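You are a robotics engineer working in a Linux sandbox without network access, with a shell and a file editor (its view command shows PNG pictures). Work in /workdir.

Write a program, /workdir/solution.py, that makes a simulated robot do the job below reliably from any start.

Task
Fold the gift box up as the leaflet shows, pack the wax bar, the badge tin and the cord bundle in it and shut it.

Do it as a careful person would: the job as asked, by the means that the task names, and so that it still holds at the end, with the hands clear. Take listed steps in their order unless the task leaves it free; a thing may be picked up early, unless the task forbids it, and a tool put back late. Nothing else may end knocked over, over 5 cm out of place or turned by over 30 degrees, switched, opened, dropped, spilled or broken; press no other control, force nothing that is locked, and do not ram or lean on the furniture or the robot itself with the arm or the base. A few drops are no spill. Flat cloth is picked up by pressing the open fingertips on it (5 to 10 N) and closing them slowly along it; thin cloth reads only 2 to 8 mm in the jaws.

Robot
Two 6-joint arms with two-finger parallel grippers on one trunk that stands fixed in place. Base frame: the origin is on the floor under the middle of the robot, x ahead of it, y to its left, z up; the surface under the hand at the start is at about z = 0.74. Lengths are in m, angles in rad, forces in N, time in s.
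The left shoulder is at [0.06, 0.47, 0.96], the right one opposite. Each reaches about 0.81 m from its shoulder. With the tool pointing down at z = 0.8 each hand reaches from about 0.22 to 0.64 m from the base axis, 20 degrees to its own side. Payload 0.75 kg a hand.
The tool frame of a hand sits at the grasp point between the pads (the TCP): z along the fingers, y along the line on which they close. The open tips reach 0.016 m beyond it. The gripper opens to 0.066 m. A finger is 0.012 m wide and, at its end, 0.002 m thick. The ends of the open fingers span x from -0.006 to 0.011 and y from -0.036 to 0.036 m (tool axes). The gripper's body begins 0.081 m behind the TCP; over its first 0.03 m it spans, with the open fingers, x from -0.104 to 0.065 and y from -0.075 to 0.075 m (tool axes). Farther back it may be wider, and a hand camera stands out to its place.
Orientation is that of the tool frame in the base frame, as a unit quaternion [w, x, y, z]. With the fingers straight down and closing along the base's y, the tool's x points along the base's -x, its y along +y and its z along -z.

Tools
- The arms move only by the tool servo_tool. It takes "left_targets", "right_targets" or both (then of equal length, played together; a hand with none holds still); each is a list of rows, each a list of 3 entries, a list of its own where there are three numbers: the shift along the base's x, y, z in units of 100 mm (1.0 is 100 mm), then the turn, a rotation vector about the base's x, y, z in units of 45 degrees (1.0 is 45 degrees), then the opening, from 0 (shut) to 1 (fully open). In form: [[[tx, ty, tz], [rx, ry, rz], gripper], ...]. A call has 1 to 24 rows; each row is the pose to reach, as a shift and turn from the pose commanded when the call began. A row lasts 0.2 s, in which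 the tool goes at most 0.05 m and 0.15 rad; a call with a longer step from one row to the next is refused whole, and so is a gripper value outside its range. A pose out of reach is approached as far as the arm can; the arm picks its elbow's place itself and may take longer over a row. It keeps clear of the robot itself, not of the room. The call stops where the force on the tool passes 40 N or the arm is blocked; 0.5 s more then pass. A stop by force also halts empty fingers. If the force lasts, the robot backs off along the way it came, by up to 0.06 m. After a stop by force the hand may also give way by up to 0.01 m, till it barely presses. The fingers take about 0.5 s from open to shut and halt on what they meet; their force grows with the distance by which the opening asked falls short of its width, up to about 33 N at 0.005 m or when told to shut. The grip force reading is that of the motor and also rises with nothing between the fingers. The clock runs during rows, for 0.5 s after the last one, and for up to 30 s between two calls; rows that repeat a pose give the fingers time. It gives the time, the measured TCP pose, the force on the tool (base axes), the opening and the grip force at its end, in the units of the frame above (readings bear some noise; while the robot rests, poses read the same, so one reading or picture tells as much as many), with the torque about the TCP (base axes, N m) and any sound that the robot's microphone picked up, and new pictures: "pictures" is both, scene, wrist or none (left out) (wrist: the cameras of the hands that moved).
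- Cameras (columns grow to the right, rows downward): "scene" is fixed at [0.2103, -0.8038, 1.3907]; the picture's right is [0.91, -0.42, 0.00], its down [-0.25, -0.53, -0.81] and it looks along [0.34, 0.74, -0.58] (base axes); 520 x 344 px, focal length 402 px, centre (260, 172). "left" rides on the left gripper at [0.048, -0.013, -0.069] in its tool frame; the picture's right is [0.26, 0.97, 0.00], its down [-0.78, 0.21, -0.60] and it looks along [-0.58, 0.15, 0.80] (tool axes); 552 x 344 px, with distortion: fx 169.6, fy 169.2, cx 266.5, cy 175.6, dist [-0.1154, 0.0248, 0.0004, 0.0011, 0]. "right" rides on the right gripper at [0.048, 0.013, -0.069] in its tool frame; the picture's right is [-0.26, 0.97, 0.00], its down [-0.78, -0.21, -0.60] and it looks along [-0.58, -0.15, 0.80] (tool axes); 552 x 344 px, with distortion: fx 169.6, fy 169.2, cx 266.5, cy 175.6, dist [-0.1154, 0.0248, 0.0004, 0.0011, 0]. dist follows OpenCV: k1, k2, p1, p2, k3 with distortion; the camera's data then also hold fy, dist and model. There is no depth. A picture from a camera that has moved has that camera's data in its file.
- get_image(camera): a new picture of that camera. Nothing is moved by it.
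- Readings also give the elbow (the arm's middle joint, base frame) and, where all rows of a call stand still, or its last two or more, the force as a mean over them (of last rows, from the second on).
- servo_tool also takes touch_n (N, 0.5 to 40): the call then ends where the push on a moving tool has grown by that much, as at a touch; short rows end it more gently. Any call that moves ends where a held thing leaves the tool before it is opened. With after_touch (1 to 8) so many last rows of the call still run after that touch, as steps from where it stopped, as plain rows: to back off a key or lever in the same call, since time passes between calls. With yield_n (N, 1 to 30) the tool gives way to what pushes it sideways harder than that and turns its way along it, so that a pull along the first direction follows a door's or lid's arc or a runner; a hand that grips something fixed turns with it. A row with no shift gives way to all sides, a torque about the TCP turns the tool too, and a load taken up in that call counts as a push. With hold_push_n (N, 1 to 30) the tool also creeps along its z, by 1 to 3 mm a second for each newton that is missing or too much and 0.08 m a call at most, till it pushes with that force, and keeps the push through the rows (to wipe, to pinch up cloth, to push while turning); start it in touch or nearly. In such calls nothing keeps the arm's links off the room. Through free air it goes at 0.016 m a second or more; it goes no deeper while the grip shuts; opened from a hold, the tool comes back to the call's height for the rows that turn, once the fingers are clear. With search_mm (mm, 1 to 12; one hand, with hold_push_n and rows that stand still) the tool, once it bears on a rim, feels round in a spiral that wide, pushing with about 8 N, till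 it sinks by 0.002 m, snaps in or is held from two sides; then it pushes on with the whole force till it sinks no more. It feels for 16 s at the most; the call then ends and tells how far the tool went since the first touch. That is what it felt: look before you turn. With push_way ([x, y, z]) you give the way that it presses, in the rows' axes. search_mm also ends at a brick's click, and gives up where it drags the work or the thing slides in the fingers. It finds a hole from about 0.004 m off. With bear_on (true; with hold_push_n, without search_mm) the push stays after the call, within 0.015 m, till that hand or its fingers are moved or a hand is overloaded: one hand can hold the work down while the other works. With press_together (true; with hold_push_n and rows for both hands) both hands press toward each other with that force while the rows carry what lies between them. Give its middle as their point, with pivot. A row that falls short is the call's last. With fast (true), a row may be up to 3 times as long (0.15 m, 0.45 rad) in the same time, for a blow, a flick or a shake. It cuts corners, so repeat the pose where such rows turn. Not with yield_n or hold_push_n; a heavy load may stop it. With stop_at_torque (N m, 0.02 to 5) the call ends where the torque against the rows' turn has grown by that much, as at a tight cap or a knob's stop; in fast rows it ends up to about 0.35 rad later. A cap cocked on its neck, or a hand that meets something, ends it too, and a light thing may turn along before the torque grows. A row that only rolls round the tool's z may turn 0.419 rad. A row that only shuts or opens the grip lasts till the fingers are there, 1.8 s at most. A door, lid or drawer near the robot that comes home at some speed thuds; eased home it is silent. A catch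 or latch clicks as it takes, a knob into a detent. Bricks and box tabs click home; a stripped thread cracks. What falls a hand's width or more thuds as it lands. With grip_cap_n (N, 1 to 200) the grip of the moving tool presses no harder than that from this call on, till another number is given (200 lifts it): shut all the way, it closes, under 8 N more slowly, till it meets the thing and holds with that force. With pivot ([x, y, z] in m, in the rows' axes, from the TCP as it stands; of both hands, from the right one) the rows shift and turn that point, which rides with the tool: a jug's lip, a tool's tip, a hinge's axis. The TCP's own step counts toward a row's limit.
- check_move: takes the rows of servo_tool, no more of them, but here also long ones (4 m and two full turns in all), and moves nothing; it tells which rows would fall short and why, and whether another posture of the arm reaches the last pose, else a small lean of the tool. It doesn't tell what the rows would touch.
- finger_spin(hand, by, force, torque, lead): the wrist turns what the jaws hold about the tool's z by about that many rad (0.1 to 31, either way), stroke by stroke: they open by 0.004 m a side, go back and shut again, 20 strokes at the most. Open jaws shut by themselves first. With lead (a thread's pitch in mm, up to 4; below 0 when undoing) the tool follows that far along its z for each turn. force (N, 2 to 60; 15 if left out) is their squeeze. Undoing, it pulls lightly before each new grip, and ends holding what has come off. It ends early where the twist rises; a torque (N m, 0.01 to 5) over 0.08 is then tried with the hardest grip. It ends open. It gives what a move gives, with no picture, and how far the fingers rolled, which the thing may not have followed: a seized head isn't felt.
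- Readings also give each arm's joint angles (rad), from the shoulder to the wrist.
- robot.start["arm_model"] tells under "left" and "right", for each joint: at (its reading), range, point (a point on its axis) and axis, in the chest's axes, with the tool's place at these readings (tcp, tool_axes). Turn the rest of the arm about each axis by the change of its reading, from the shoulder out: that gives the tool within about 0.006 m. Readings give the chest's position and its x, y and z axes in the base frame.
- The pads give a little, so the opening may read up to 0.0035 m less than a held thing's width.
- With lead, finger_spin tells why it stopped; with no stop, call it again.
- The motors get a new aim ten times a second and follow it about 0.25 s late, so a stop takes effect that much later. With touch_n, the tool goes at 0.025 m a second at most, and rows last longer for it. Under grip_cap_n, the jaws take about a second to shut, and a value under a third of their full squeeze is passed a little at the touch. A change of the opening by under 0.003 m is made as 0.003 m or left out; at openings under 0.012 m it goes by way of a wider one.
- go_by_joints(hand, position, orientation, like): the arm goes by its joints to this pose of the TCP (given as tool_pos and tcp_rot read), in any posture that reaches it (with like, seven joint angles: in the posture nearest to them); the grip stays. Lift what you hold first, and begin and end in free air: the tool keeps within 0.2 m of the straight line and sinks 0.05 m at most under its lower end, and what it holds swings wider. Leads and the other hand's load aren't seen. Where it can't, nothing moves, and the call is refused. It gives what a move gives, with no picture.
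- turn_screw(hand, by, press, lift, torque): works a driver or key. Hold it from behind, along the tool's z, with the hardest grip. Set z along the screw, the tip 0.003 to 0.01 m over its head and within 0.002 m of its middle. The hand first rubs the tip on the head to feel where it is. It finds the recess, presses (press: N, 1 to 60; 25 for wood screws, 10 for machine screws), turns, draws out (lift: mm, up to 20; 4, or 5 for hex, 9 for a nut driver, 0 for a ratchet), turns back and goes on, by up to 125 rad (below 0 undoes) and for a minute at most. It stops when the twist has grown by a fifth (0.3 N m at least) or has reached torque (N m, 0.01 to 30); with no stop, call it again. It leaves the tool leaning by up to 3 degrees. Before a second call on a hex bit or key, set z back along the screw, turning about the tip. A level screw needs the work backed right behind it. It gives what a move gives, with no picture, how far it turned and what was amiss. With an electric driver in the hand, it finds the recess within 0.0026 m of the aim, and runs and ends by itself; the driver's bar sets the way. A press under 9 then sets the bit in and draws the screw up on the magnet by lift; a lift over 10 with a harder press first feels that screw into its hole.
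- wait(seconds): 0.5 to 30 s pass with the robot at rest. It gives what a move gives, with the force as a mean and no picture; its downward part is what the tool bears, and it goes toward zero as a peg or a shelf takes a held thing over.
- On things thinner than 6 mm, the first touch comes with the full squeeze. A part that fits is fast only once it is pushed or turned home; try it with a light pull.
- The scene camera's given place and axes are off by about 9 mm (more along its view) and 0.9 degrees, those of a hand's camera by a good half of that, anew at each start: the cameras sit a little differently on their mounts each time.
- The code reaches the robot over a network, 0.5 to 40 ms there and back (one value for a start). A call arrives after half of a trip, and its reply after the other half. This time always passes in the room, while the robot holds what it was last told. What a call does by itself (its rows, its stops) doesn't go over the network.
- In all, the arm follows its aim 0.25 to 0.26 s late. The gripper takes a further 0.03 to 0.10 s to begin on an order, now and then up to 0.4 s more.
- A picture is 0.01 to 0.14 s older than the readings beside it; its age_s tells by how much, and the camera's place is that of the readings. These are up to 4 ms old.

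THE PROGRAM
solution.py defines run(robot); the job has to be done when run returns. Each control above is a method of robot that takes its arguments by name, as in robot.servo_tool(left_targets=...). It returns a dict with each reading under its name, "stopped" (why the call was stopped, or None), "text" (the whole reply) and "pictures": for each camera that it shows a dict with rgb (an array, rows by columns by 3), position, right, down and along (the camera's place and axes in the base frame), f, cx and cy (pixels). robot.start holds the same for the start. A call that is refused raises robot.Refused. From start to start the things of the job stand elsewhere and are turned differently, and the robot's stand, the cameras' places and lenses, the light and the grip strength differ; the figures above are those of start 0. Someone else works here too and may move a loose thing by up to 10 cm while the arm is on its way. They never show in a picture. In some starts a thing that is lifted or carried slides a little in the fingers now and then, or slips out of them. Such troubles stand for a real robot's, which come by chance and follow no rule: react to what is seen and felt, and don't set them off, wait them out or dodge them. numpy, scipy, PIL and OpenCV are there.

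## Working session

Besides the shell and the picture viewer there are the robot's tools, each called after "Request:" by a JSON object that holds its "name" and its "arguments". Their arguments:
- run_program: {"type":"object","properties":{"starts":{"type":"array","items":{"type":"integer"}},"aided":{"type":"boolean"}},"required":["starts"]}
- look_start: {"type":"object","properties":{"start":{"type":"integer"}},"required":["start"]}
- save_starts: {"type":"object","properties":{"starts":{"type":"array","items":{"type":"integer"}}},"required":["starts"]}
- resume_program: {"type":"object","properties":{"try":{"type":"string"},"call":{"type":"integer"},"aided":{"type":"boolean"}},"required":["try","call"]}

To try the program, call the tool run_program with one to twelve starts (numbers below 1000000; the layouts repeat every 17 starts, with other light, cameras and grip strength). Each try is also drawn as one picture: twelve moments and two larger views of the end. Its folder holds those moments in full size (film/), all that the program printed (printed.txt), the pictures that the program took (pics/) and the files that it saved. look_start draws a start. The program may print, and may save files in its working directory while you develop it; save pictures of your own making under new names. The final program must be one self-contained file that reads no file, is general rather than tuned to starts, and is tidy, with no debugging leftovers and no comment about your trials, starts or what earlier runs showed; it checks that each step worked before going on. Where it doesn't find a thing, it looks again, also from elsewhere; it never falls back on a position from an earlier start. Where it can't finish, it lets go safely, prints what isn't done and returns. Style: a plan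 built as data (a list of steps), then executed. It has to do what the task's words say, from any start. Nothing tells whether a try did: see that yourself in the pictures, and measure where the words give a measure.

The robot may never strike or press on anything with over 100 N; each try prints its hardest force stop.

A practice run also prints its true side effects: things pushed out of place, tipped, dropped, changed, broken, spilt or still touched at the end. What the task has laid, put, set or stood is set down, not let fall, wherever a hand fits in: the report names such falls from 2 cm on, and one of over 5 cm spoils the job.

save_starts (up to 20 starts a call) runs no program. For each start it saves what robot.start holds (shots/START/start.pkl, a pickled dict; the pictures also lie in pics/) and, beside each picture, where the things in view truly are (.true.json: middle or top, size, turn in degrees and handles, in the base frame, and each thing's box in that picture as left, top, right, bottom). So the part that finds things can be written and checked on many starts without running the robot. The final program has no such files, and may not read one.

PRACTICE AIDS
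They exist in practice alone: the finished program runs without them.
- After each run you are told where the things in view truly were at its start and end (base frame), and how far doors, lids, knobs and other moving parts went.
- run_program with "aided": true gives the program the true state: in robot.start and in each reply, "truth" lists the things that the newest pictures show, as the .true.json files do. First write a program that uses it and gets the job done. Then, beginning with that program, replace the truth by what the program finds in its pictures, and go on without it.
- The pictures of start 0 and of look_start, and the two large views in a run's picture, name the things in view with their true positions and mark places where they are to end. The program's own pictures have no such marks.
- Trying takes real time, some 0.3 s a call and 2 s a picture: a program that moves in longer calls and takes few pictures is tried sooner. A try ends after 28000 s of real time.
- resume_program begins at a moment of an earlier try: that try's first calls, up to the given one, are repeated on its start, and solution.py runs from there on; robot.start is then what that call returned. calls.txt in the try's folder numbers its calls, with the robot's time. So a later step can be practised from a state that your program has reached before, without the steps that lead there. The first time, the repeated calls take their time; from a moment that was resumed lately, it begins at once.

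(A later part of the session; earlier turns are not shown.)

```bash
cd /workdir && ls && wc -l src/* exp/* && cat build.sh && cat src/a_geom* src/b_box*
```

```text
build.sh
exp
old
pics
runs
shots
solution.py
src
start0
w
    81 src/a_geom.py
   121 src/b_box.py
   125 src/c_cam.py
    65 src/d_kin.py
   210 src/e_track.py
    65 src/e_zitems.py
   184 src/f_arm.py
   395 src/g_job.py
   251 src/h_job.py
   116 exp/devkit.py
    16 exp/e1.py
    38 exp/e10.py
    31 exp/e2.py
    21 exp/e3.py
    32 exp/e4.py
    41 exp/e5.py
    32 exp/e6.py
    30 exp/e7.py
    19 exp/e8.py
    13 exp/e9.py
    17 exp/f1.py
    15 exp/f2.py
    28 exp/f3.py
    10 exp/f4.py
    10 exp/f5.py
    23 exp/f6.py
     5 exp/guard.py
    59 exp/lib0.py
   135 exp/lib1.py
     1 exp/poses10.py
  2189 total
#!/bin/bash
# build.sh EXP [RUNDIR STEP [FROM]]
cd /workdir; cat src/[a-h]_*.py exp/devkit.py exp/$1.py > solution.py
python3 - "$@" >> solution.py <<'Q'
import sys,pickle
if len(sys.argv)>2:
    n,st=pickle.load(open(f'/workdir/runs/{sys.argv[2]}/states.pkl','rb'))[sys.argv[3]]
    print('STATE=',repr(st)); print('FROM=',repr(sys.argv[-1])); print('resume',sys.argv[2],'call',n,file=sys.stderr)
else: print('STATE=None')
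Q
grep -n "while " src/*.py exp/$1.py | grep -v '#' | grep -v '"""'
true
import re
from collections import namedtuple

import cv2
import numpy as np
from scipy.linalg import block_diag
from scipy.ndimage import map_coordinates
from scipy.spatial.transform import Rotation

# ---------------------------------------------------------------- geometry
# Lengths are in mm and angles in degrees; poses are 4 x 4 matrices.

TABLE_Z, TABLE_MIDDLE, TABLE_HALF = 740.0, (480, -230), (370, 640)
X, Y, Z = np.eye(3)


def vec(*values):
    return np.array(values, float)


def unit(v):
    return v / np.maximum(np.linalg.norm(v, axis=-1, keepdims=True), 1e-9)


def rot(axis, angle=None):
    """Rotation by an angle about an axis, or by a rotation vector."""
    v = np.asarray(axis, float)
    if angle is not None:
        v = unit(v) * angle
    return cv2.Rodrigues(np.radians(v))[0]


def rotvec(R):
    return Rotation.from_matrix(R[:3, :3]).as_rotvec(degrees=True)


def pose(R=None, p=None):
    T = np.eye(4)
    if R is not None:
        T[:3, :3] = R
    if p is not None:
        T[:3, 3] = p
    return T


def inv(T):
    return pose(T[:3, :3].T, -T[:3, :3].T @ T[:3, 3])


def apply(T, points):
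    return np.asarray(points, float) @ T[:3, :3].T + T[:3, 3]


def turn_about(point, axis, angle):
    R = rot(axis, angle)
    return pose(R, point - R @ point)


def flat_pose(x, y, yaw, z=TABLE_Z):
    return pose(rot(Z, yaw), (x, y, z))


def yaw_of(T):
    return np.degrees(np.arctan2(T[1, 0], T[0, 0]))


def wrap(angle, period=360.0):
    return (angle + period / 2) % period - period / 2


def blend(A, B, t, point):
    """A pose between two others, with this point of their own frame on a straight line."""
    R = rot(t * rotvec(B[:3, :3] @ A[:3, :3].T)) @ A[:3, :3]
    return pose(R, (1 - t) * apply(A, point) + t * apply(B, point) - R @ point)


def orthonormal(R):
    u, _, vt = np.linalg.svd(R)
    return u @ vt


# ---------------------------------------------------------------- the box
# Box frame: origin on the table under the middle of the floor, y toward the lid.

CARD = 3.0
HALF_W, HALF_D, WALL = 76.5, 81.5, 51.0
EAR_Y, TOP_Y, INNER_Y, LID_Y, FLAP_Y, WING_X = 78.2, 132.6, 139.3, 132.4, 285.0, 72.0


def band(x0, y0, x1, y1):
    return [(-x0, y0), (x0, y0), (x1, y1), (-x1, y1)]


def make_panels():
    """name: (parent, point on the crease, way from the crease into the panel, outline)."""
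    panels = {
        'floor': (None, None, None, band(HALF_W, -HALF_D, HALF_W, HALF_D)),
        'front': ('floor', (0, -HALF_D), (0, -1), band(HALF_W, -HALF_D, HALF_W, -TOP_Y)),
        'rim': ('front', (0, -TOP_Y), (0, -1), band(73.5, -TOP_Y, 73.5, -INNER_Y)),
        'inner': ('rim', (0, -INNER_Y), (0, -1), band(73.0, -INNER_Y, 70.5, -187.5)),
        'back': ('floor', (0, HALF_D), (0, 1), band(HALF_W, HALF_D, HALF_W, LID_Y)),
        'lid': ('back', (0, LID_Y), (0, 1), band(WING_X, LID_Y, WING_X, FLAP_Y)),
        'flap': ('lid', (0, FLAP_Y), (0, 1), band(67.0, FLAP_Y, 55.5, 328.0)),
    }
    wing = [(WING_X, 138), (82, 141), (92, 148), (104, 163), (115, 186), (115, 262), (WING_X, 279)]
    for s, tag in ((1, '+'), (-1, '-')):
        def mirror(outline, sy=1):
            return [(s * x, sy * y) for x, y in outline]
        side = [(HALF_W, -EAR_Y), (127.5, -EAR_Y), (127.5, EAR_Y), (HALF_W, EAR_Y)]
        panels['side' + tag] = ('floor', (s * HALF_W, 0), (s, 0), mirror(side))
        for sy, name, end in ((-1, 'front ear', 138.0), (1, 'back ear', 136.0)):
            ear = [(79.5, EAR_Y), (125.5, EAR_Y), (125.5, end - 20), (116.5, end), (79.5, end)]
            panels[name + tag] = ('side' + tag, (s * 102.5, sy * EAR_Y), (0, sy), mirror(ear, sy))
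        panels['wing' + tag] = ('lid', (s * WING_X, 209), (s, 0), mirror(wing))
        tab = [(25, -187.5), (58, -187.5), (56, -190.5), (27, -190.5)]
        panels['tab' + tag] = ('inner', (s * 41.5, -187.5), (0, -1), mirror(tab))
    return panels


class Panel:
    """A convex piece of the flat blank and the crease that it hangs on."""

    def __init__(self, parent, point, way, outline):
        self.parent = parent
        corners = np.array(outline, float)
        ahead = np.roll(corners, -1, 0)
        if np.sum(corners[:, 0] * ahead[:, 1] - corners[:, 1] * ahead[:, 0]) < 0:
            corners = corners[::-1]
        self.corners = corners
        self.edges = np.roll(corners, -1, 0) - corners
        self.normals = unit(self.edges[:, ::-1] * (1, -1))
        self.offsets = np.sum(self.normals * corners, 1)
        if parent:
            self.point = vec(*point, CARD / 2)
            self.way = vec(*way, 0)
            self.axis = np.cross(self.way, Z)

    def outside(self, xy):
        """How far flat points lie outside the outline (negative inside)."""
        return np.max(xy @ self.normals.T - self.offsets, -1)


PANELS = {name: Panel(*data) for name, data in make_panels().items()}


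def panel_poses(angles):
    """For each panel, the move from its place in the flat blank to its folded place."""
    poses = {}
    for name, panel in PANELS.items():
        if panel.parent is None:
            poses[name] = np.eye(4)
        elif angles.get(name):
            poses[name] = poses[panel.parent] @ turn_about(panel.point, panel.axis, angles[name])
        else:
            poses[name] = poses[panel.parent]
    return poses


def hangs_on(name, crease):
    return name is not None and (name == crease or hangs_on(PANELS[name].parent, crease))


def edge_points(step=5.0):
    """Points along the cuts and creases of the flat blank: panel index, place, outward normal, is a crease."""
    rows = []
    for i, (name, panel) in enumerate(PANELS.items()):
        children = [p for p in PANELS.values() if p.parent == name]
        for corner, edge, normal in zip(panel.corners, panel.edges, panel.normals):
            count = int(np.linalg.norm(edge) / step)
            for t in (np.arange(count) + 0.5) / max(count, 1):
                point = corner + t * edge
                beyond = point + 0.5 * normal
                if panel.parent is None or PANELS[panel.parent].outside(beyond) > 0:
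                    creased = any(child.outside(beyond) <= 0 for child in children)
                    rows.append((i, (*point, CARD / 2), (*normal, 0), creased))
    return [np.array(column) for column in zip(*rows)]


CREASES = [name for name in PANELS if name != 'floor' and not name.startswith('tab')]
EDGE_PANEL, EDGE_POINT, EDGE_NORMAL, EDGE_CREASED = edge_points()
EDGE_MOVES = np.array([[hangs_on(name, crease) for crease in CREASES] for name in PANELS])[EDGE_PANEL]


def card_points(angles, inset=0.0):
    """The edge points of the folded box, so far in from the edges."""
    poses = np.array(list(panel_poses(angles).values()))[EDGE_PANEL]
    return np.einsum('nij,nj->ni', poses[:, :3, :3], EDGE_POINT - inset * EDGE_NORMAL) + poses[:, :3, 3]


def first_hit(poses, eye, points):
    """Share of the way from the eye to each point at which the ray first meets card."""
    nearest = np.full(len(points), np.inf)
    for name, panel in PANELS.items():
        back = inv(poses[name])
        start = apply(back, eye)
        ray = apply(back, points) - start
        t = (CARD / 2 - start[2]) / np.where(abs(ray[:, 2]) < 1e-6, 1e-6, ray[:, 2])
        hit = (t > 0) & (panel.outside(start[:2] + t[:, None] * ray[:, :2]) < 0)
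        nearest = np.where(hit, np.minimum(nearest, t), nearest)
    return nearest
```

```bash
cd /workdir && cat src/f_arm*
```

```text
# ---------------------------------------------------------------- moving an arm

OPEN = 65.9
NO_PUSH = np.zeros(3)
Stop = namedtuple('Stop', 'pose opening push', defaults=(None, None, None))  # None: stays as it is


class Trouble(Exception):
    """A step did not go as it should."""


def grip_pose(point, toward, lean=0.0, roll=0.0, ahead=0.0):
    """The tool with its fingertips at a point and its body leaning `toward` a level direction.

    With roll 0 or 180 the jaws close along that direction, and the point lies so far `ahead` of their middle.
    """
    toward = unit(vec(toward[0], toward[1], 0))
    tilt = rot(np.cross(Z, toward), lean)
    R = tilt @ rot(Z, roll) @ np.array([np.cross(Z, toward), toward, -Z]).T
    return pose(R, vec(*point) - ahead * tilt @ toward - R @ TIP)


def tip_of(tool):
    return apply(tool, TIP)


def raised(tool, height):
    return pose(p=height * Z) @ tool


def ease(side, poses):
    """How far (degrees) a run of tool poses stays from the joints' limits and from a stretched elbow or wrist."""
    qs = [joints_for(side, tool) for tool in poses]
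    if any(q is None for q in qs) or np.abs(np.diff(qs, axis=0)).max(initial=0) > 180:
        return -90.0
    return min(min(joint_margin(q), q[2] - 38, q[4] - 8) for q in qs)


class Arm:
    """Moves one hand to true poses: allows for the joints' reading errors, sag and friction."""

    def __init__(self, robot, side):
        self.robot, self.side = robot, side
        self.estimate = None
        self.read(robot.start)
        self.aim_joints, self.aim_opening = self.joints, self.opening
        self.push, self.trim, self.heading = NO_PUSH, np.zeros(6), np.zeros(6)
        self.friction = 0.75 * FRICTION
        self.sent, self.laden = None, False

    def read(self, reply):
        q = np.degrees(np.delete(reply[self.side + '_joint angles'], 2))
        finer = joints_for(self.side, pose(tool_at(self.side, q)[:3, :3], 1000 * vec(*reply[self.side + '_tool_pos'])), q)
        self.joints = q if finer is None or np.abs(finer - q).max() > 0.5 else finer
        self.opening = 1000 * reply[self.side + '_gripper_width']
        self.grip = reply[self.side + '_grip_force']
        self.force, self.moment = vec(*reply[self.side + '_ft_force']), vec(*reply[self.side + '_moment'])

    @property
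    def offsets(self):
        return self.estimate.offsets(self.side)

    @property
    def tool(self):
        return tool_at(self.side, self.joints + self.offsets)

    @property
    def aim(self):
        return tool_at(self.side, self.aim_joints + self.offsets)

    def synchronise(self):
        """Give the arm a command that is known exactly, where it stands."""
        self.sent = tool_at(self.side, self.aim_joints - give(self.side, self.aim_joints, NO_PUSH))
        x, y, z, w = Rotation.from_matrix(self.sent[:3, :3]).as_quat()
        self.read(self.robot.go_by_joints(hand=self.side, position=list(self.sent[:3, 3] / 1000), orientation=[w, x, y, z]))
        self.exact = True

    def play(self, rows, pictures, options):
        """One call with rows of (joints, opening, push); gives the reply and how many rows were played."""
        targets = []
        for q, opening, push in rows:
            self.heading = np.clip(self.heading + (q - self.aim_joints) / 0.15, -1, 1)
            self.aim_joints, self.aim_opening, self.push = q, opening, push
            command = tool_at(self.side, q + self.trim - give(self.side, q, push) + self.friction * self.heading)
            shift, turn = (command - self.sent)[:3, 3], rotvec(command @ inv(self.sent))
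            targets.append([list(shift / 100), list(turn / 45), float(np.clip(opening / OPEN, 0, 1))])
        reply = self.robot.servo_tool(**{self.side + '_targets': targets}, pictures=pictures, **options)
        self.sent = command
        self.read(reply)
        if not reply['stopped'] and not re.search('out of reach|fell short|falls short', reply['text']):
            return reply, len(rows)
        self.aim_joints, self.aim_opening, self.push = self.joints, self.opening, NO_PUSH
        self.heading, self.exact = np.zeros(6), False
        self.sent = tool_at(self.side, self.joints)
        row = re.search(r'stopped in row (\d+)', reply['text'])
        if row and 'held thing left' in reply['text'] and not self.laden:
            return reply, int(row.group(1))
        raise Trouble(f"the {self.side} arm halted: {reply['stopped'] or 'out of reach'}")

    def send(self, rows, pictures='none', **options):
        reply, done = self.play(rows[:24], pictures, options)
        if done == len(rows):
            return reply
        if done < min(len(rows), 24):
            q, opening, push = rows[done]
            rows = self.rows([Stop(tool_at(self.side, q + self.offsets), opening, push)], 10, 3) + rows[done + 1:]
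            done = 0
        return self.send(rows[done:], pictures, **options)

    def rows(self, stops, speed, turn):
        rows, q = [], self.aim_joints + self.offsets
        last = Stop(self.aim, self.aim_opening, self.push)
        for stop in stops:
            stop = Stop(*(old if new is None else new for old, new in zip(last, stop)))
            count = int(max(np.linalg.norm(tip_of(stop.pose) - tip_of(last.pose)) / speed,
                            np.linalg.norm(rotvec(stop.pose @ inv(last.pose))) / turn,
                            np.linalg.norm(stop.push - last.push) / 10)) + 1
            for t in np.arange(1, count + 1) / count:
                q = joints_for(self.side, blend(last.pose, stop.pose, t, TIP), q)
                if joint_margin(q) < -2:
                    raise Trouble(f'a pose is out of the {self.side} arm\'s reach')
                rows.append((q - self.offsets, (1 - t) * last.opening + t * stop.opening, (1 - t) * last.push + t * stop.push))
            last = stop
        return rows

    def follow(self, *stops, speed=25.0, turn=5.5, **options):
        """Go through the stops; speed (mm) and turn (degrees) are for each fifth of a second."""
        return self.send(self.rows(stops, speed, turn), **options)

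    def travel(self, target, opening=None, height=90.0):
        """Go to a pose with the fingertips at least so high over the table on the way."""
        def up(tool):
            return raised(tool, max(TABLE_Z + height - tip_of(tool)[2], 0))

        start, end = up(self.aim), up(target)
        if tip_of(start)[2] > tip_of(self.aim)[2] + 1:
            self.follow(Stop(start, push=NO_PUSH))
        if not self.exact:
            self.synchronise()
        q0, q1 = self.aim_joints + self.offsets, joints_for(self.side, end)
        if joint_margin(q1) < -2:
            raise Trouble(f'a pose is out of the {self.side} arm\'s reach')
        stops, count = [], int(np.abs(q1 - q0).max() / 12) + 1
        for t in np.arange(1, count + 1) / count:
            tool = tool_at(self.side, q0 + t * (q1 - q0))
            level = raised(tool, (1 - t) * tip_of(start)[2] + t * tip_of(end)[2] - tip_of(tool)[2])
            stops.append(Stop(level if joint_margin(joints_for(self.side, level, q0 + t * (q1 - q0))) > 0 else tool, opening))
        self.follow(*stops, Stop(target), speed=32, turn=6.2)
        self.learn()

    def learn(self):
        """In free air: put what the joints lag behind down to friction and to sag."""
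        lag = np.clip(self.aim_joints - self.joints, -0.6, 0.6)
        self.friction = np.clip(self.friction + 0.3 * lag * self.heading, 0.2 * FRICTION, 1.5 * FRICTION)
        self.trim = 0.7 * self.trim + 0.3 * lag

    def approach(self, above, target, within=1.2):
        """Come down to a pose in free air; what the joints miss it by is allowed for in another run-up."""
        for _ in range(4):
            self.follow(Stop(above, push=NO_PUSH), Stop(target), speed=10)
            if np.linalg.norm(tip_of(self.tool) - tip_of(target)) < within:
                return
            self.trim = np.clip(self.trim + 0.8 * (self.aim_joints - self.joints), -1.2, 1.2)

    def bear(self, force):
        """Bring the downward push of the resting fingertips to so many newtons."""
        for _ in range(4):
            missing = force - self.force[2]
            if abs(missing) < 3:
                return
            self.follow(Stop(push=self.push - 0.8 * np.clip(missing, -10, 10) * Z))
        if self.force[2] < 0.5 * force:
            raise Trouble(f'the {self.side} hand found nothing to press on')

    def press(self, target, force):
        self.follow(Stop(target), Stop(push=-force * Z), speed=4)
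        self.bear(force)

    def wait(self, seconds):
        self.read(self.robot.wait(seconds=seconds))

    def pictures(self, which='wrist'):
        reply = self.follow(Stop(), pictures=which)
        return [Picture(name, data, self.joints) for name, data in reply['pictures'].items()]
```

```bash
cd /workdir && cat src/g_job*
```

```text
# ---------------------------------------------------------------- the job

# A flap's length from its crease to its free edge, and the moment (N mm) that presses it nearly flat.
FLAPS = {'side': (51.0, 650), 'inner': (55.0, 0), 'flap': (43.0, 380), 'wing': (43.0, 380)}
LATCHED = {'front': 90, 'rim': 80, 'inner': 99, 'front ear+': 90, 'front ear-': 90, 'side+': 89.5, 'side-': 89.5}
SIDES = ('side+', 'side-')
PINCHED_TO = 136  # a flap pinched any farther over would bring the hand onto the wall opposite
STAND_X, LEAFLET_X, STAND_TOP = 185.0, 680.0, 865.0  # the free table lies between the robot's stand and the leaflet
TURNING_PLACE = flat_pose(510, -450, 90)
MIDDLE = flat_pose(340, 0, 180)  # where both hands reach the box
UPRIGHT_REACH, LEANING_REACH = 570.0, 730.0  # from a shoulder, with the fingers straight down and slanted
HANDOVER = (385.0, 35.0)
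SLOTS = ((445, 320), (545, 320), (520, 220), (505, 135), (590, 310), (560, 230))
ITEM_GRIP = grip_pose((0, 0, 4), Y)


def cosd(angle):
    return np.cos(np.radians(angle))


def sind(angle):
    return np.sin(np.radians(angle))


def set_of(bend):
    """The angle that a crease keeps after it has been held bent."""
    return max(0.62 * (bend - 8), 0)


HAND_BODY = np.array(corners((-28, 28), (-75, 0, 75), (-72, -95)) + corners((65,), (-30, 30), (-60, -88))
                     + corners((-104,), (-28, 28), (-80, -130)) + corners((-35, 35), (-35, 35), (-130, -180, -230)))


def room(side, poses):
    """How freely (about degrees) a hand takes these poses, for its joints, the stand and the leaflet."""
    body = np.vstack([apply(tool, HAND_BODY) for tool in poses])
    stand = np.maximum(body[:, 0] - STAND_X, body[:, 2] - STAND_TOP).min()
    leaflet = np.min(LEAFLET_X + 0.35 * (body[:, 2] - TABLE_Z) - body[:, 0])
    return min(ease(side, poses), stand / 2, leaflet / 2)


def clearance(poses, other):
    """About how far a hand in these poses stays from the other hand."""
    body = np.vstack([apply(tool, HAND_BODY) for tool in poses])
    return np.linalg.norm(body[:, None] - apply(other, HAND_BODY), axis=2).min() - 25


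def distance(arm, place):
    return np.linalg.norm((place[:3, 3] - shoulder_of(arm.side))[:2])


def stretched(arm, point):
    """The tool with its tips at a point, slanted as much as the reach demands."""
    back = (shoulder_of(arm.side) - point)[:2]
    return grip_pose(point, back, np.degrees(np.arcsin(np.clip((np.linalg.norm(back) - 560) / 225, 0, 0.75))), -90)


def nearer(place, by_right):
    """Where to slide a far item so that the left hand can take it."""
    shoulder = shoulder_of('left')[:2]
    return HANDOVER if by_right else shoulder + (UPRIGHT_REACH - 35) * unit(place[:2, 3] - shoulder)


def inner_wall(front, curl, radius, off=0.0):
    """A point of the inner wall's middle line, so far from its crease and so far off toward its outer face."""
    poses = panel_poses({'front': front, 'rim': curl / 2, 'inner': curl / 2})
    return apply(poses['inner'], (0, -INNER_Y - radius, CARD / 2 - off))


class Flap:
    """Tool poses, in the box frame, for raising a flap that lies on the table."""

    def __init__(self, crease, roll):
        panel = PANELS['rim' if crease == 'inner' else crease]
        self.crease, self.point, self.way, self.roll = crease, panel.point, panel.way, roll
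        self.length, self.moment = FLAPS[crease.rstrip('+-')]
        self.grip = self.pinch(24, 90)

    def at(self, out, height):
        return self.point + out * self.way + (height - CARD / 2) * Z

    def by_outer_tip(self, out, height, lean, opening):
        return grip_pose(self.at(out, height), -self.way, lean, self.roll, -opening / 2)

    def by_inner_tip(self, inset, height, lean, opening):
        return grip_pose(self.at(-inset, CARD + height + 2.2 * max(sind(lean), 0)), -self.way, lean, self.roll, opening / 2)

    def pinch(self, radius, angle):
        return grip_pose(self.at(radius * cosd(angle), CARD / 2 + radius * sind(angle)), -self.way, angle - 90, self.roll)

    def pressing(self, radius, angle, lean, opening):
        """With the outer fingertip on the flap's outer face."""
        out, height = rot(Z, angle)[:2, :2] @ (radius, -CARD / 2)
        return self.by_outer_tip(out, CARD / 2 + height, lean, opening)

    def sweep(self):
        return [self.by_inner_tip(15, 0, 40, OPEN)] + [self.pinch(self.length - 10, angle) for angle in range(135, 44, -15)]

    def levering(self, inset, lean, rest):
        """With the inner tip on the blank and the flap's edge on the outer finger: the flap's angle and the opening."""
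        lead = np.degrees(np.arcsin(sind(rest) + (CARD / 2 + inset * sind(lean)) / self.length))
        return lean + lead, inset * cosd(lean) + self.length * cosd(lead)


class Job:
    packed = ()

    def __init__(self, robot):
        self.robot = robot
        self.arms = {side: Arm(robot, side) for side in ('right', 'left')}
        self.first = [Picture(name, robot.start['pictures'][name], self.arms[name].joints if name in self.arms else None)
                      for name in ('scene', 'right', 'left')]
        self.estimate = Estimate({p.name: fit_mount(p.name, [(p, self.arms[p.name].opening)])[0] for p in self.first[1:]})
        self.places = {}
        for arm in self.arms.values():
            arm.estimate = self.estimate
            arm.synchronise()

    @property
    def box(self):
        return self.estimate.box

    @property
    def angles(self):
        return self.estimate.angles

    @property
    def right(self):
        return self.arms['right']

    @property
    def left(self):
        return self.arms['left']

    def other(self, arm):
        return self.left if arm is self.right else self.right

    # ------------------------------------------------------------ looking

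    def take_in(self, pictures):
        """Update the estimate; gives how well the pictures agree with it (above 0: well enough)."""
        scores = [self.estimate.update(picture) for picture in pictures]
        return sum(score if score > 0 else 4 * score for score in scores)

    def refind(self, pictures, shift, turn):
        """Search the pictures for the box, within so much of where it was."""
        estimate = self.estimate
        x, P = estimate.x.copy(), estimate.P.copy()
        best = (0, x, P)
        for place in [estimate.box] + estimate.search(pictures, shift, turn)[:3]:
            estimate.x, estimate.P = x.copy(), P.copy()
            estimate.expect_box(place, 15, 5)
            best = max(best, (self.take_in(pictures), estimate.x, estimate.P), key=lambda found: found[0])
        score, estimate.x, estimate.P = best
        return score > 0

    def glance(self, arm, which='wrist'):
        self.estimate.loosen()
        return self.take_in(arm.pictures(which)) > 0

    def look(self, arm, which='wrist'):
        """Bring the estimate up to date; where the box is not as expected, search for it, also from higher up."""
        if self.glance(arm, which):
            return
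        for attempt in range(4):
            for crease in self.estimate.loose:
                self.estimate.expect_crease(crease, self.angles[crease], max(self.estimate.spread(crease), 3 + 2 * attempt))
            if self.refind(arm.pictures('both'), 140, 36):
                return
            arm.travel(grip_pose(tip_of(arm.aim) * (1, 1, 0) + (-20 * attempt, 0, TABLE_Z + 150), Y), OPEN)
        raise Trouble('the box is not to be seen')

    def find_box(self):
        self.estimate.expect_box(flat_pose(450, -150, 0), 15, 5)
        if not self.refind(self.first, 220, 180):
            raise Trouble('the box is not to be seen')
        self.near, self.far = '+-' if self.box[0, 0] < 0 else '-+'

    def park(self, arm):
        """Take a hand out to its own side."""
        rest = grip_pose((330, 380 if arm.side == 'left' else -380, TABLE_Z + 170), Y)
        if np.linalg.norm(tip_of(arm.aim) - tip_of(rest)) > 5:
            arm.travel(rest, OPEN, 150)

    def make_way(self, arm):
        self.park(self.other(arm))

    def easiest(self, arm, options, poses):
        """The option whose poses suit the arm best."""
        def merit(option):
            run = poses(option)
            q = joints_for(arm.side, run[0])
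            free = min(room(arm.side, run), clearance(run, self.other(arm).aim) / 2, 15)
            return free - (9 if q is None else np.abs(q - arm.aim_joints).max() / 60)
        return max(options, key=merit)

    # ------------------------------------------------------------ moving the box

    def freedom(self, crease, box):
        """How freely the right hand can work a crease with the box at a place."""
        return max(room('right', [box @ tool for tool in Flap(crease, roll).sweep()]) for roll in (0, 180))

    def place_for(self, crease, yaws):
        """A place for the box, clear of the other things, at which the right hand can work this crease freely."""
        def merit(box):
            spread = apply(box, card)
            border = min(spread[:, 0].min() - STAND_X, LEAFLET_X - spread[:, 0].max(), spread[:, 1].min() + 830) / 2 + 10
            way = np.linalg.norm((box - self.box)[:2, 3]) + 3 * abs(wrap(yaw_of(box) - yaw_of(self.box)))
            return min(self.freedom(crease, box), border, 18) - way / 100 - max(spread[:, 1].max() - clear_to, 0) / 10
        card = card_points(self.angles)[::4]
        clear_to = max(min(place[1, 3] for place in self.places.values()) - 90, -80)
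        hinge = inv(pose(p=PANELS[crease].point * (1, 1, 0)))
        places = [flat_pose(x, y, yaw) @ hinge for x in (365, 385, 405) for y in range(-560, -230, 45) for yaw in yaws]
        return max(places, key=merit)

    def drag_box(self, arm, target):
        """Slide the box a stretch toward a place, with the fingertips pressed on its floor or its lid."""
        def on_card(height):
            return grip_pose(apply(self.box, (0, spot, CARD + height)), Y)
        spot = min((205,) if self.packed else (0, 205),
                   key=lambda y: abs(np.linalg.norm(apply(self.box, (0, y, 0)) - shoulder_of(arm.side)) - 450))
        arm.travel(on_card(70), OPEN, 70)
        self.look(arm)
        arm.follow(Stop(on_card(55)), Stop(on_card(6)))
        arm.press(on_card(0), 15)
        shift = (target - self.box)[:3, 3] * (1, 1, 0)
        shift = unit(shift) * min(np.linalg.norm(shift), 140)
        arm.follow(Stop(push=arm.push + 8 * unit(shift)), Stop(pose(p=shift + 6 * unit(shift)) @ arm.aim), speed=12)
        self.estimate.expect_box(pose(p=shift) @ self.box, 14, 4)
        arm.follow(Stop(arm.tool, push=NO_PUSH), Stop(raised(arm.tool, 75)))
        self.look(arm, 'both')

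    def carry_box(self, arm, wall, places):
        """Slide the box through some places by one of its standing walls."""
        arm.travel(raised(self.box @ wall.grip, 55), 50, 75)
        self.look(arm)
        arm.follow(Stop(self.box @ wall.grip))
        arm.follow(Stop(opening=0), grip_cap_n=200)
        if 0.5 < arm.opening < 9:
            arm.follow(*(Stop(box @ wall.grip) for box in places), speed=16, turn=3)
            self.estimate.expect_box(places[-1], 6, 3)
        arm.follow(Stop(opening=50), Stop(), Stop(raised(arm.aim, 55)))
        self.look(arm, 'both')

    def move_box(self, place):
        """One move of the box toward a place: by a side wall if the hand can, else by its floor or lid."""
        arm = self.right
        self.make_way(arm)
        walls = [Flap(side, roll) for side in SIDES if self.angles[side] > 70 for roll in (0, 180)]
        turn = abs(wrap(yaw_of(place) - yaw_of(self.box)))
        handy = flat_pose(max(place[0, 3], 350), min(place[1, 3], -130), yaw_of(place))
        for goal in (place, handy)[:1 + (turn > 5)] if walls else ():
            path = [TURNING_PLACE, goal] if turn > 90 else [goal]
            wall = self.easiest(arm, walls, lambda flap: [box @ flap.grip for box in (self.box, *path)])
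            if goal is handy or room(arm.side, [box @ wall.grip for box in (self.box, *path)]) > 0:
                return self.carry_box(arm, wall, path)
        self.drag_box(arm, place)

    def bring_box(self, place):
        """Move the box to a place, unless it is about there."""
        for _ in range(8):
            if np.linalg.norm((place - self.box)[:2, 3]) < 20 and abs(wrap(yaw_of(place) - yaw_of(self.box))) < 6:
                return
            self.move_box(place)
        raise Trouble('the box does not move')

    def present(self, crease, yaws):
        """Move the box till the right hand can work a crease freely."""
        for _ in range(8):
            free = self.freedom(crease, self.box)
            if free > 12:
                return
            place = self.place_for(crease, yaws or [yaw_of(self.box)])
            if free > max(self.freedom(crease, place) - 5, 3):
                return
            self.move_box(place)
        raise Trouble('the box does not move')

    # ------------------------------------------------------------ folding

    def doubt(self, *creases):
        """Have the next look measure these creases afresh."""
        for crease in creases:
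            if abs(self.angles[crease]) > 3:
                self.estimate.expect_crease(crease, self.angles[crease], 7)

    def look_at_flap(self, arm, flap):
        """Measure a flap: a standing one from inside, where its edge shows against the table."""
        out = -50 if self.angles[flap.crease] > 55 else flap.length - 10
        arm.travel(self.box @ flap.by_outer_tip(out, 80, 0, OPEN), OPEN, 70)
        self.doubt(flap.crease)
        self.look(arm)
        return self.angles[flap.crease]

    def pry(self, arm, flap, rest, leans=(11, 19, 27, 35)):
        """Lift a low flap: one fingertip holds the blank down while the other finger levers the edge up."""
        def fork(lean, opening=OPEN, height=0):
            return self.box @ flap.by_inner_tip(inset, height, lean, opening)

        def lever(lean):
            span = flap.levering(inset, lean, rest)[1]
            return Stop(fork(lean, span), span - 11)

        def level_by_feel():
            for lean in np.arange(-3.4, -0.9, 0.4):
                arm.follow(Stop(fork(lean)))
                if arm.moment @ self.box[:3, :3] @ np.cross(flap.way, Z) < -0.33:
                    return lean
        flat = rest < 12
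        inset, first = min(OPEN - flap.length * cosd(rest) - (3 if flat else 5), 17), -3.8 if flat else 0
        arm.follow(Stop(fork(first, height=45), OPEN), Stop(fork(first, height=10 + rest / 2)))
        self.look(arm)
        arm.approach(fork(first, height=25), fork(first, height=4), 1.6)
        arm.press(fork(first, height=1.4 * flat), 24)
        inset = (flap.point - apply(inv(self.box), tip_of(arm.tool))) @ flap.way + OPEN / 2
        level, reached = level_by_feel() if flat else first, 0
        if level is not None:
            arm.bear(25)
            arm.follow(lever(level), Stop(), Stop(), Stop(), grip_cap_n=15)
            for last, lean in zip((level, *leans), leans):
                if arm.grip < 5:
                    break
                arm.follow(*map(lever, np.linspace(last, lean, 4)[1:]), turn=1.3)
                arm.bear(25)
                if arm.grip >= 5:
                    reached = flap.levering(inset, lean, rest)[0]
                    arm.wait(8 if lean == leans[-1] else 3)
            arm.follow(Stop(opening=min(arm.opening + 3, OPEN), push=0.5 * arm.push), Stop(), grip_cap_n=200)
        arm.follow(Stop(push=NO_PUSH), Stop(raised(arm.aim, 4), OPEN), Stop(), Stop(raised(arm.aim, 60)))
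        return reached

    def bend(self, arm, flap, rest):
        """Pinch a flap that stands a little off the table and bend it up, long enough for the crease to set."""
        out, height = flap.length * cosd(rest), flap.length * sind(rest)
        depth, first = min((height - 4) / sind(50), flap.length - 26), max(rest + 8, 45)
        tip, radius = (out - depth * cosd(50), height - depth * sind(50)), flap.length - depth
        entry = [self.box @ flap.by_outer_tip(*place, -45, 44) for place in ((out + 12, 55), (out + 8, tip[1]), tip)]
        arm.follow(Stop(entry[0], 44))
        arm.follow(*map(Stop, entry[1:]), speed=8)
        arm.follow(Stop(self.box @ flap.pinch(radius, first), 14), Stop(opening=0), Stop(), Stop(), speed=4, grip_cap_n=200)
        reached = 0
        if 0.5 < arm.opening < 9:
            arm.follow(*(Stop(self.box @ flap.pinch(radius + 3, a), push=(45 - a) / 15 * Z) for a in np.linspace(first, 90, 4)), turn=2.2)
            if 0.5 < arm.opening < 4.5:
                reached = 120
                arm.follow(*(Stop(self.box @ flap.pinch(radius + 3, a), push=-7 * Z) for a in (100, 110, reached)), turn=2.2)
                arm.wait(6)
                arm.follow(*(Stop(self.box @ flap.pinch(radius + 3, a), push=-3 * Z) for a in (105, 90, 75)))
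        arm.follow(Stop(opening=40, push=NO_PUSH), Stop(), Stop(raised(arm.aim, 55)))
        return reached

    def squash(self, arm, flap, rest, angle):
        """Pinch a standing flap by its edge, swing it over, press it down with the outer fingertip and let it up."""
        def pressing(bend, lean, opening, moment):
            way = unit(cosd(bend) * Z - 0.7 * sind(bend) * self.box[:3, :3] @ flap.way)
            return Stop(self.box @ flap.pressing(radius, bend, lean, opening), opening, moment / radius * way)
        radius, first = flap.length - 11, np.clip(rest, 65, 95)
        arm.follow(Stop(self.box @ flap.pinch(flap.length + 25, first), 40), Stop(self.box @ flap.pinch(radius, first)), speed=12)
        arm.follow(Stop(opening=0), Stop(), Stop(), grip_cap_n=200)
        if 0.5 < arm.opening < 9:
            arm.follow(*(Stop(self.box @ flap.pinch(radius, a), push=-7 * Z) for a in np.linspace(first, PINCHED_TO, 6)[1:]), turn=2.2)
        held = 0.5 < arm.opening < 4.5
        if held:
            arm.follow(Stop(push=pressing(PINCHED_TO, 0, 0, 450).push), Stop(), pressing(141, 41, 12, 450), pressing(146, 28, 16, 450), turn=2)
            arm.follow(pressing(151, 14, 22, (450 + flap.moment) / 2), pressing(angle, 2, 28, flap.moment), turn=1.5)
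            for _ in range(3):
                excess = tip_of(arm.tool)[2] - tip_of(arm.aim)[2]
                arm.follow(Stop(push=arm.push + np.clip(2 * excess, -5, min(6, 29 - arm.force[2])) * unit(arm.push)))
                arm.wait(3)
            arm.follow(*(pressing(a, 0, 28, m) for a, m in ((140, 220), (120, 50), (100, 0), (90, 0))), speed=4)
        arm.follow(Stop(opening=40, push=NO_PUSH), Stop(), Stop(raised(arm.aim, 50)))
        return angle * held

    def fold(self, crease, wanted, angle, *yaws):
        """Stand up a flap that lies on the table, till it stays at the wanted angle."""
        arm = self.right
        for attempt in range(14):
            self.present(crease, yaws)
            flap = self.easiest(arm, [Flap(crease, roll) for roll in (0, 180)], lambda f: [self.box @ t for t in f.sweep()])
            rest = self.look_at_flap(arm, flap)
            if rest >= wanted:
                return
            if rest > 58:
                bent = self.squash(arm, flap, rest, angle + 4 * (rest > 80))
            elif rest > 28 - attempt:
                bent = self.bend(arm, flap, rest)
            else:
                bent = self.pry(arm, flap, max(rest, 0), (11, 19, 27, 35) if rest < 12 else (10, 19, 28))
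            self.estimate.expect_box(pose(p=-8 * (bent > 90) * self.box[:3, :3] @ flap.way) @ self.box, 9, 3)
            self.estimate.expect_crease(crease, max(set_of(bent), rest), 7)
            for ear in (name for name, panel in PANELS.items() if panel.parent == crease and bent > PINCHED_TO):
                self.estimate.expect_crease(ear, -20, 5.5)
        raise Trouble(f'the {crease} does not stay up')
```

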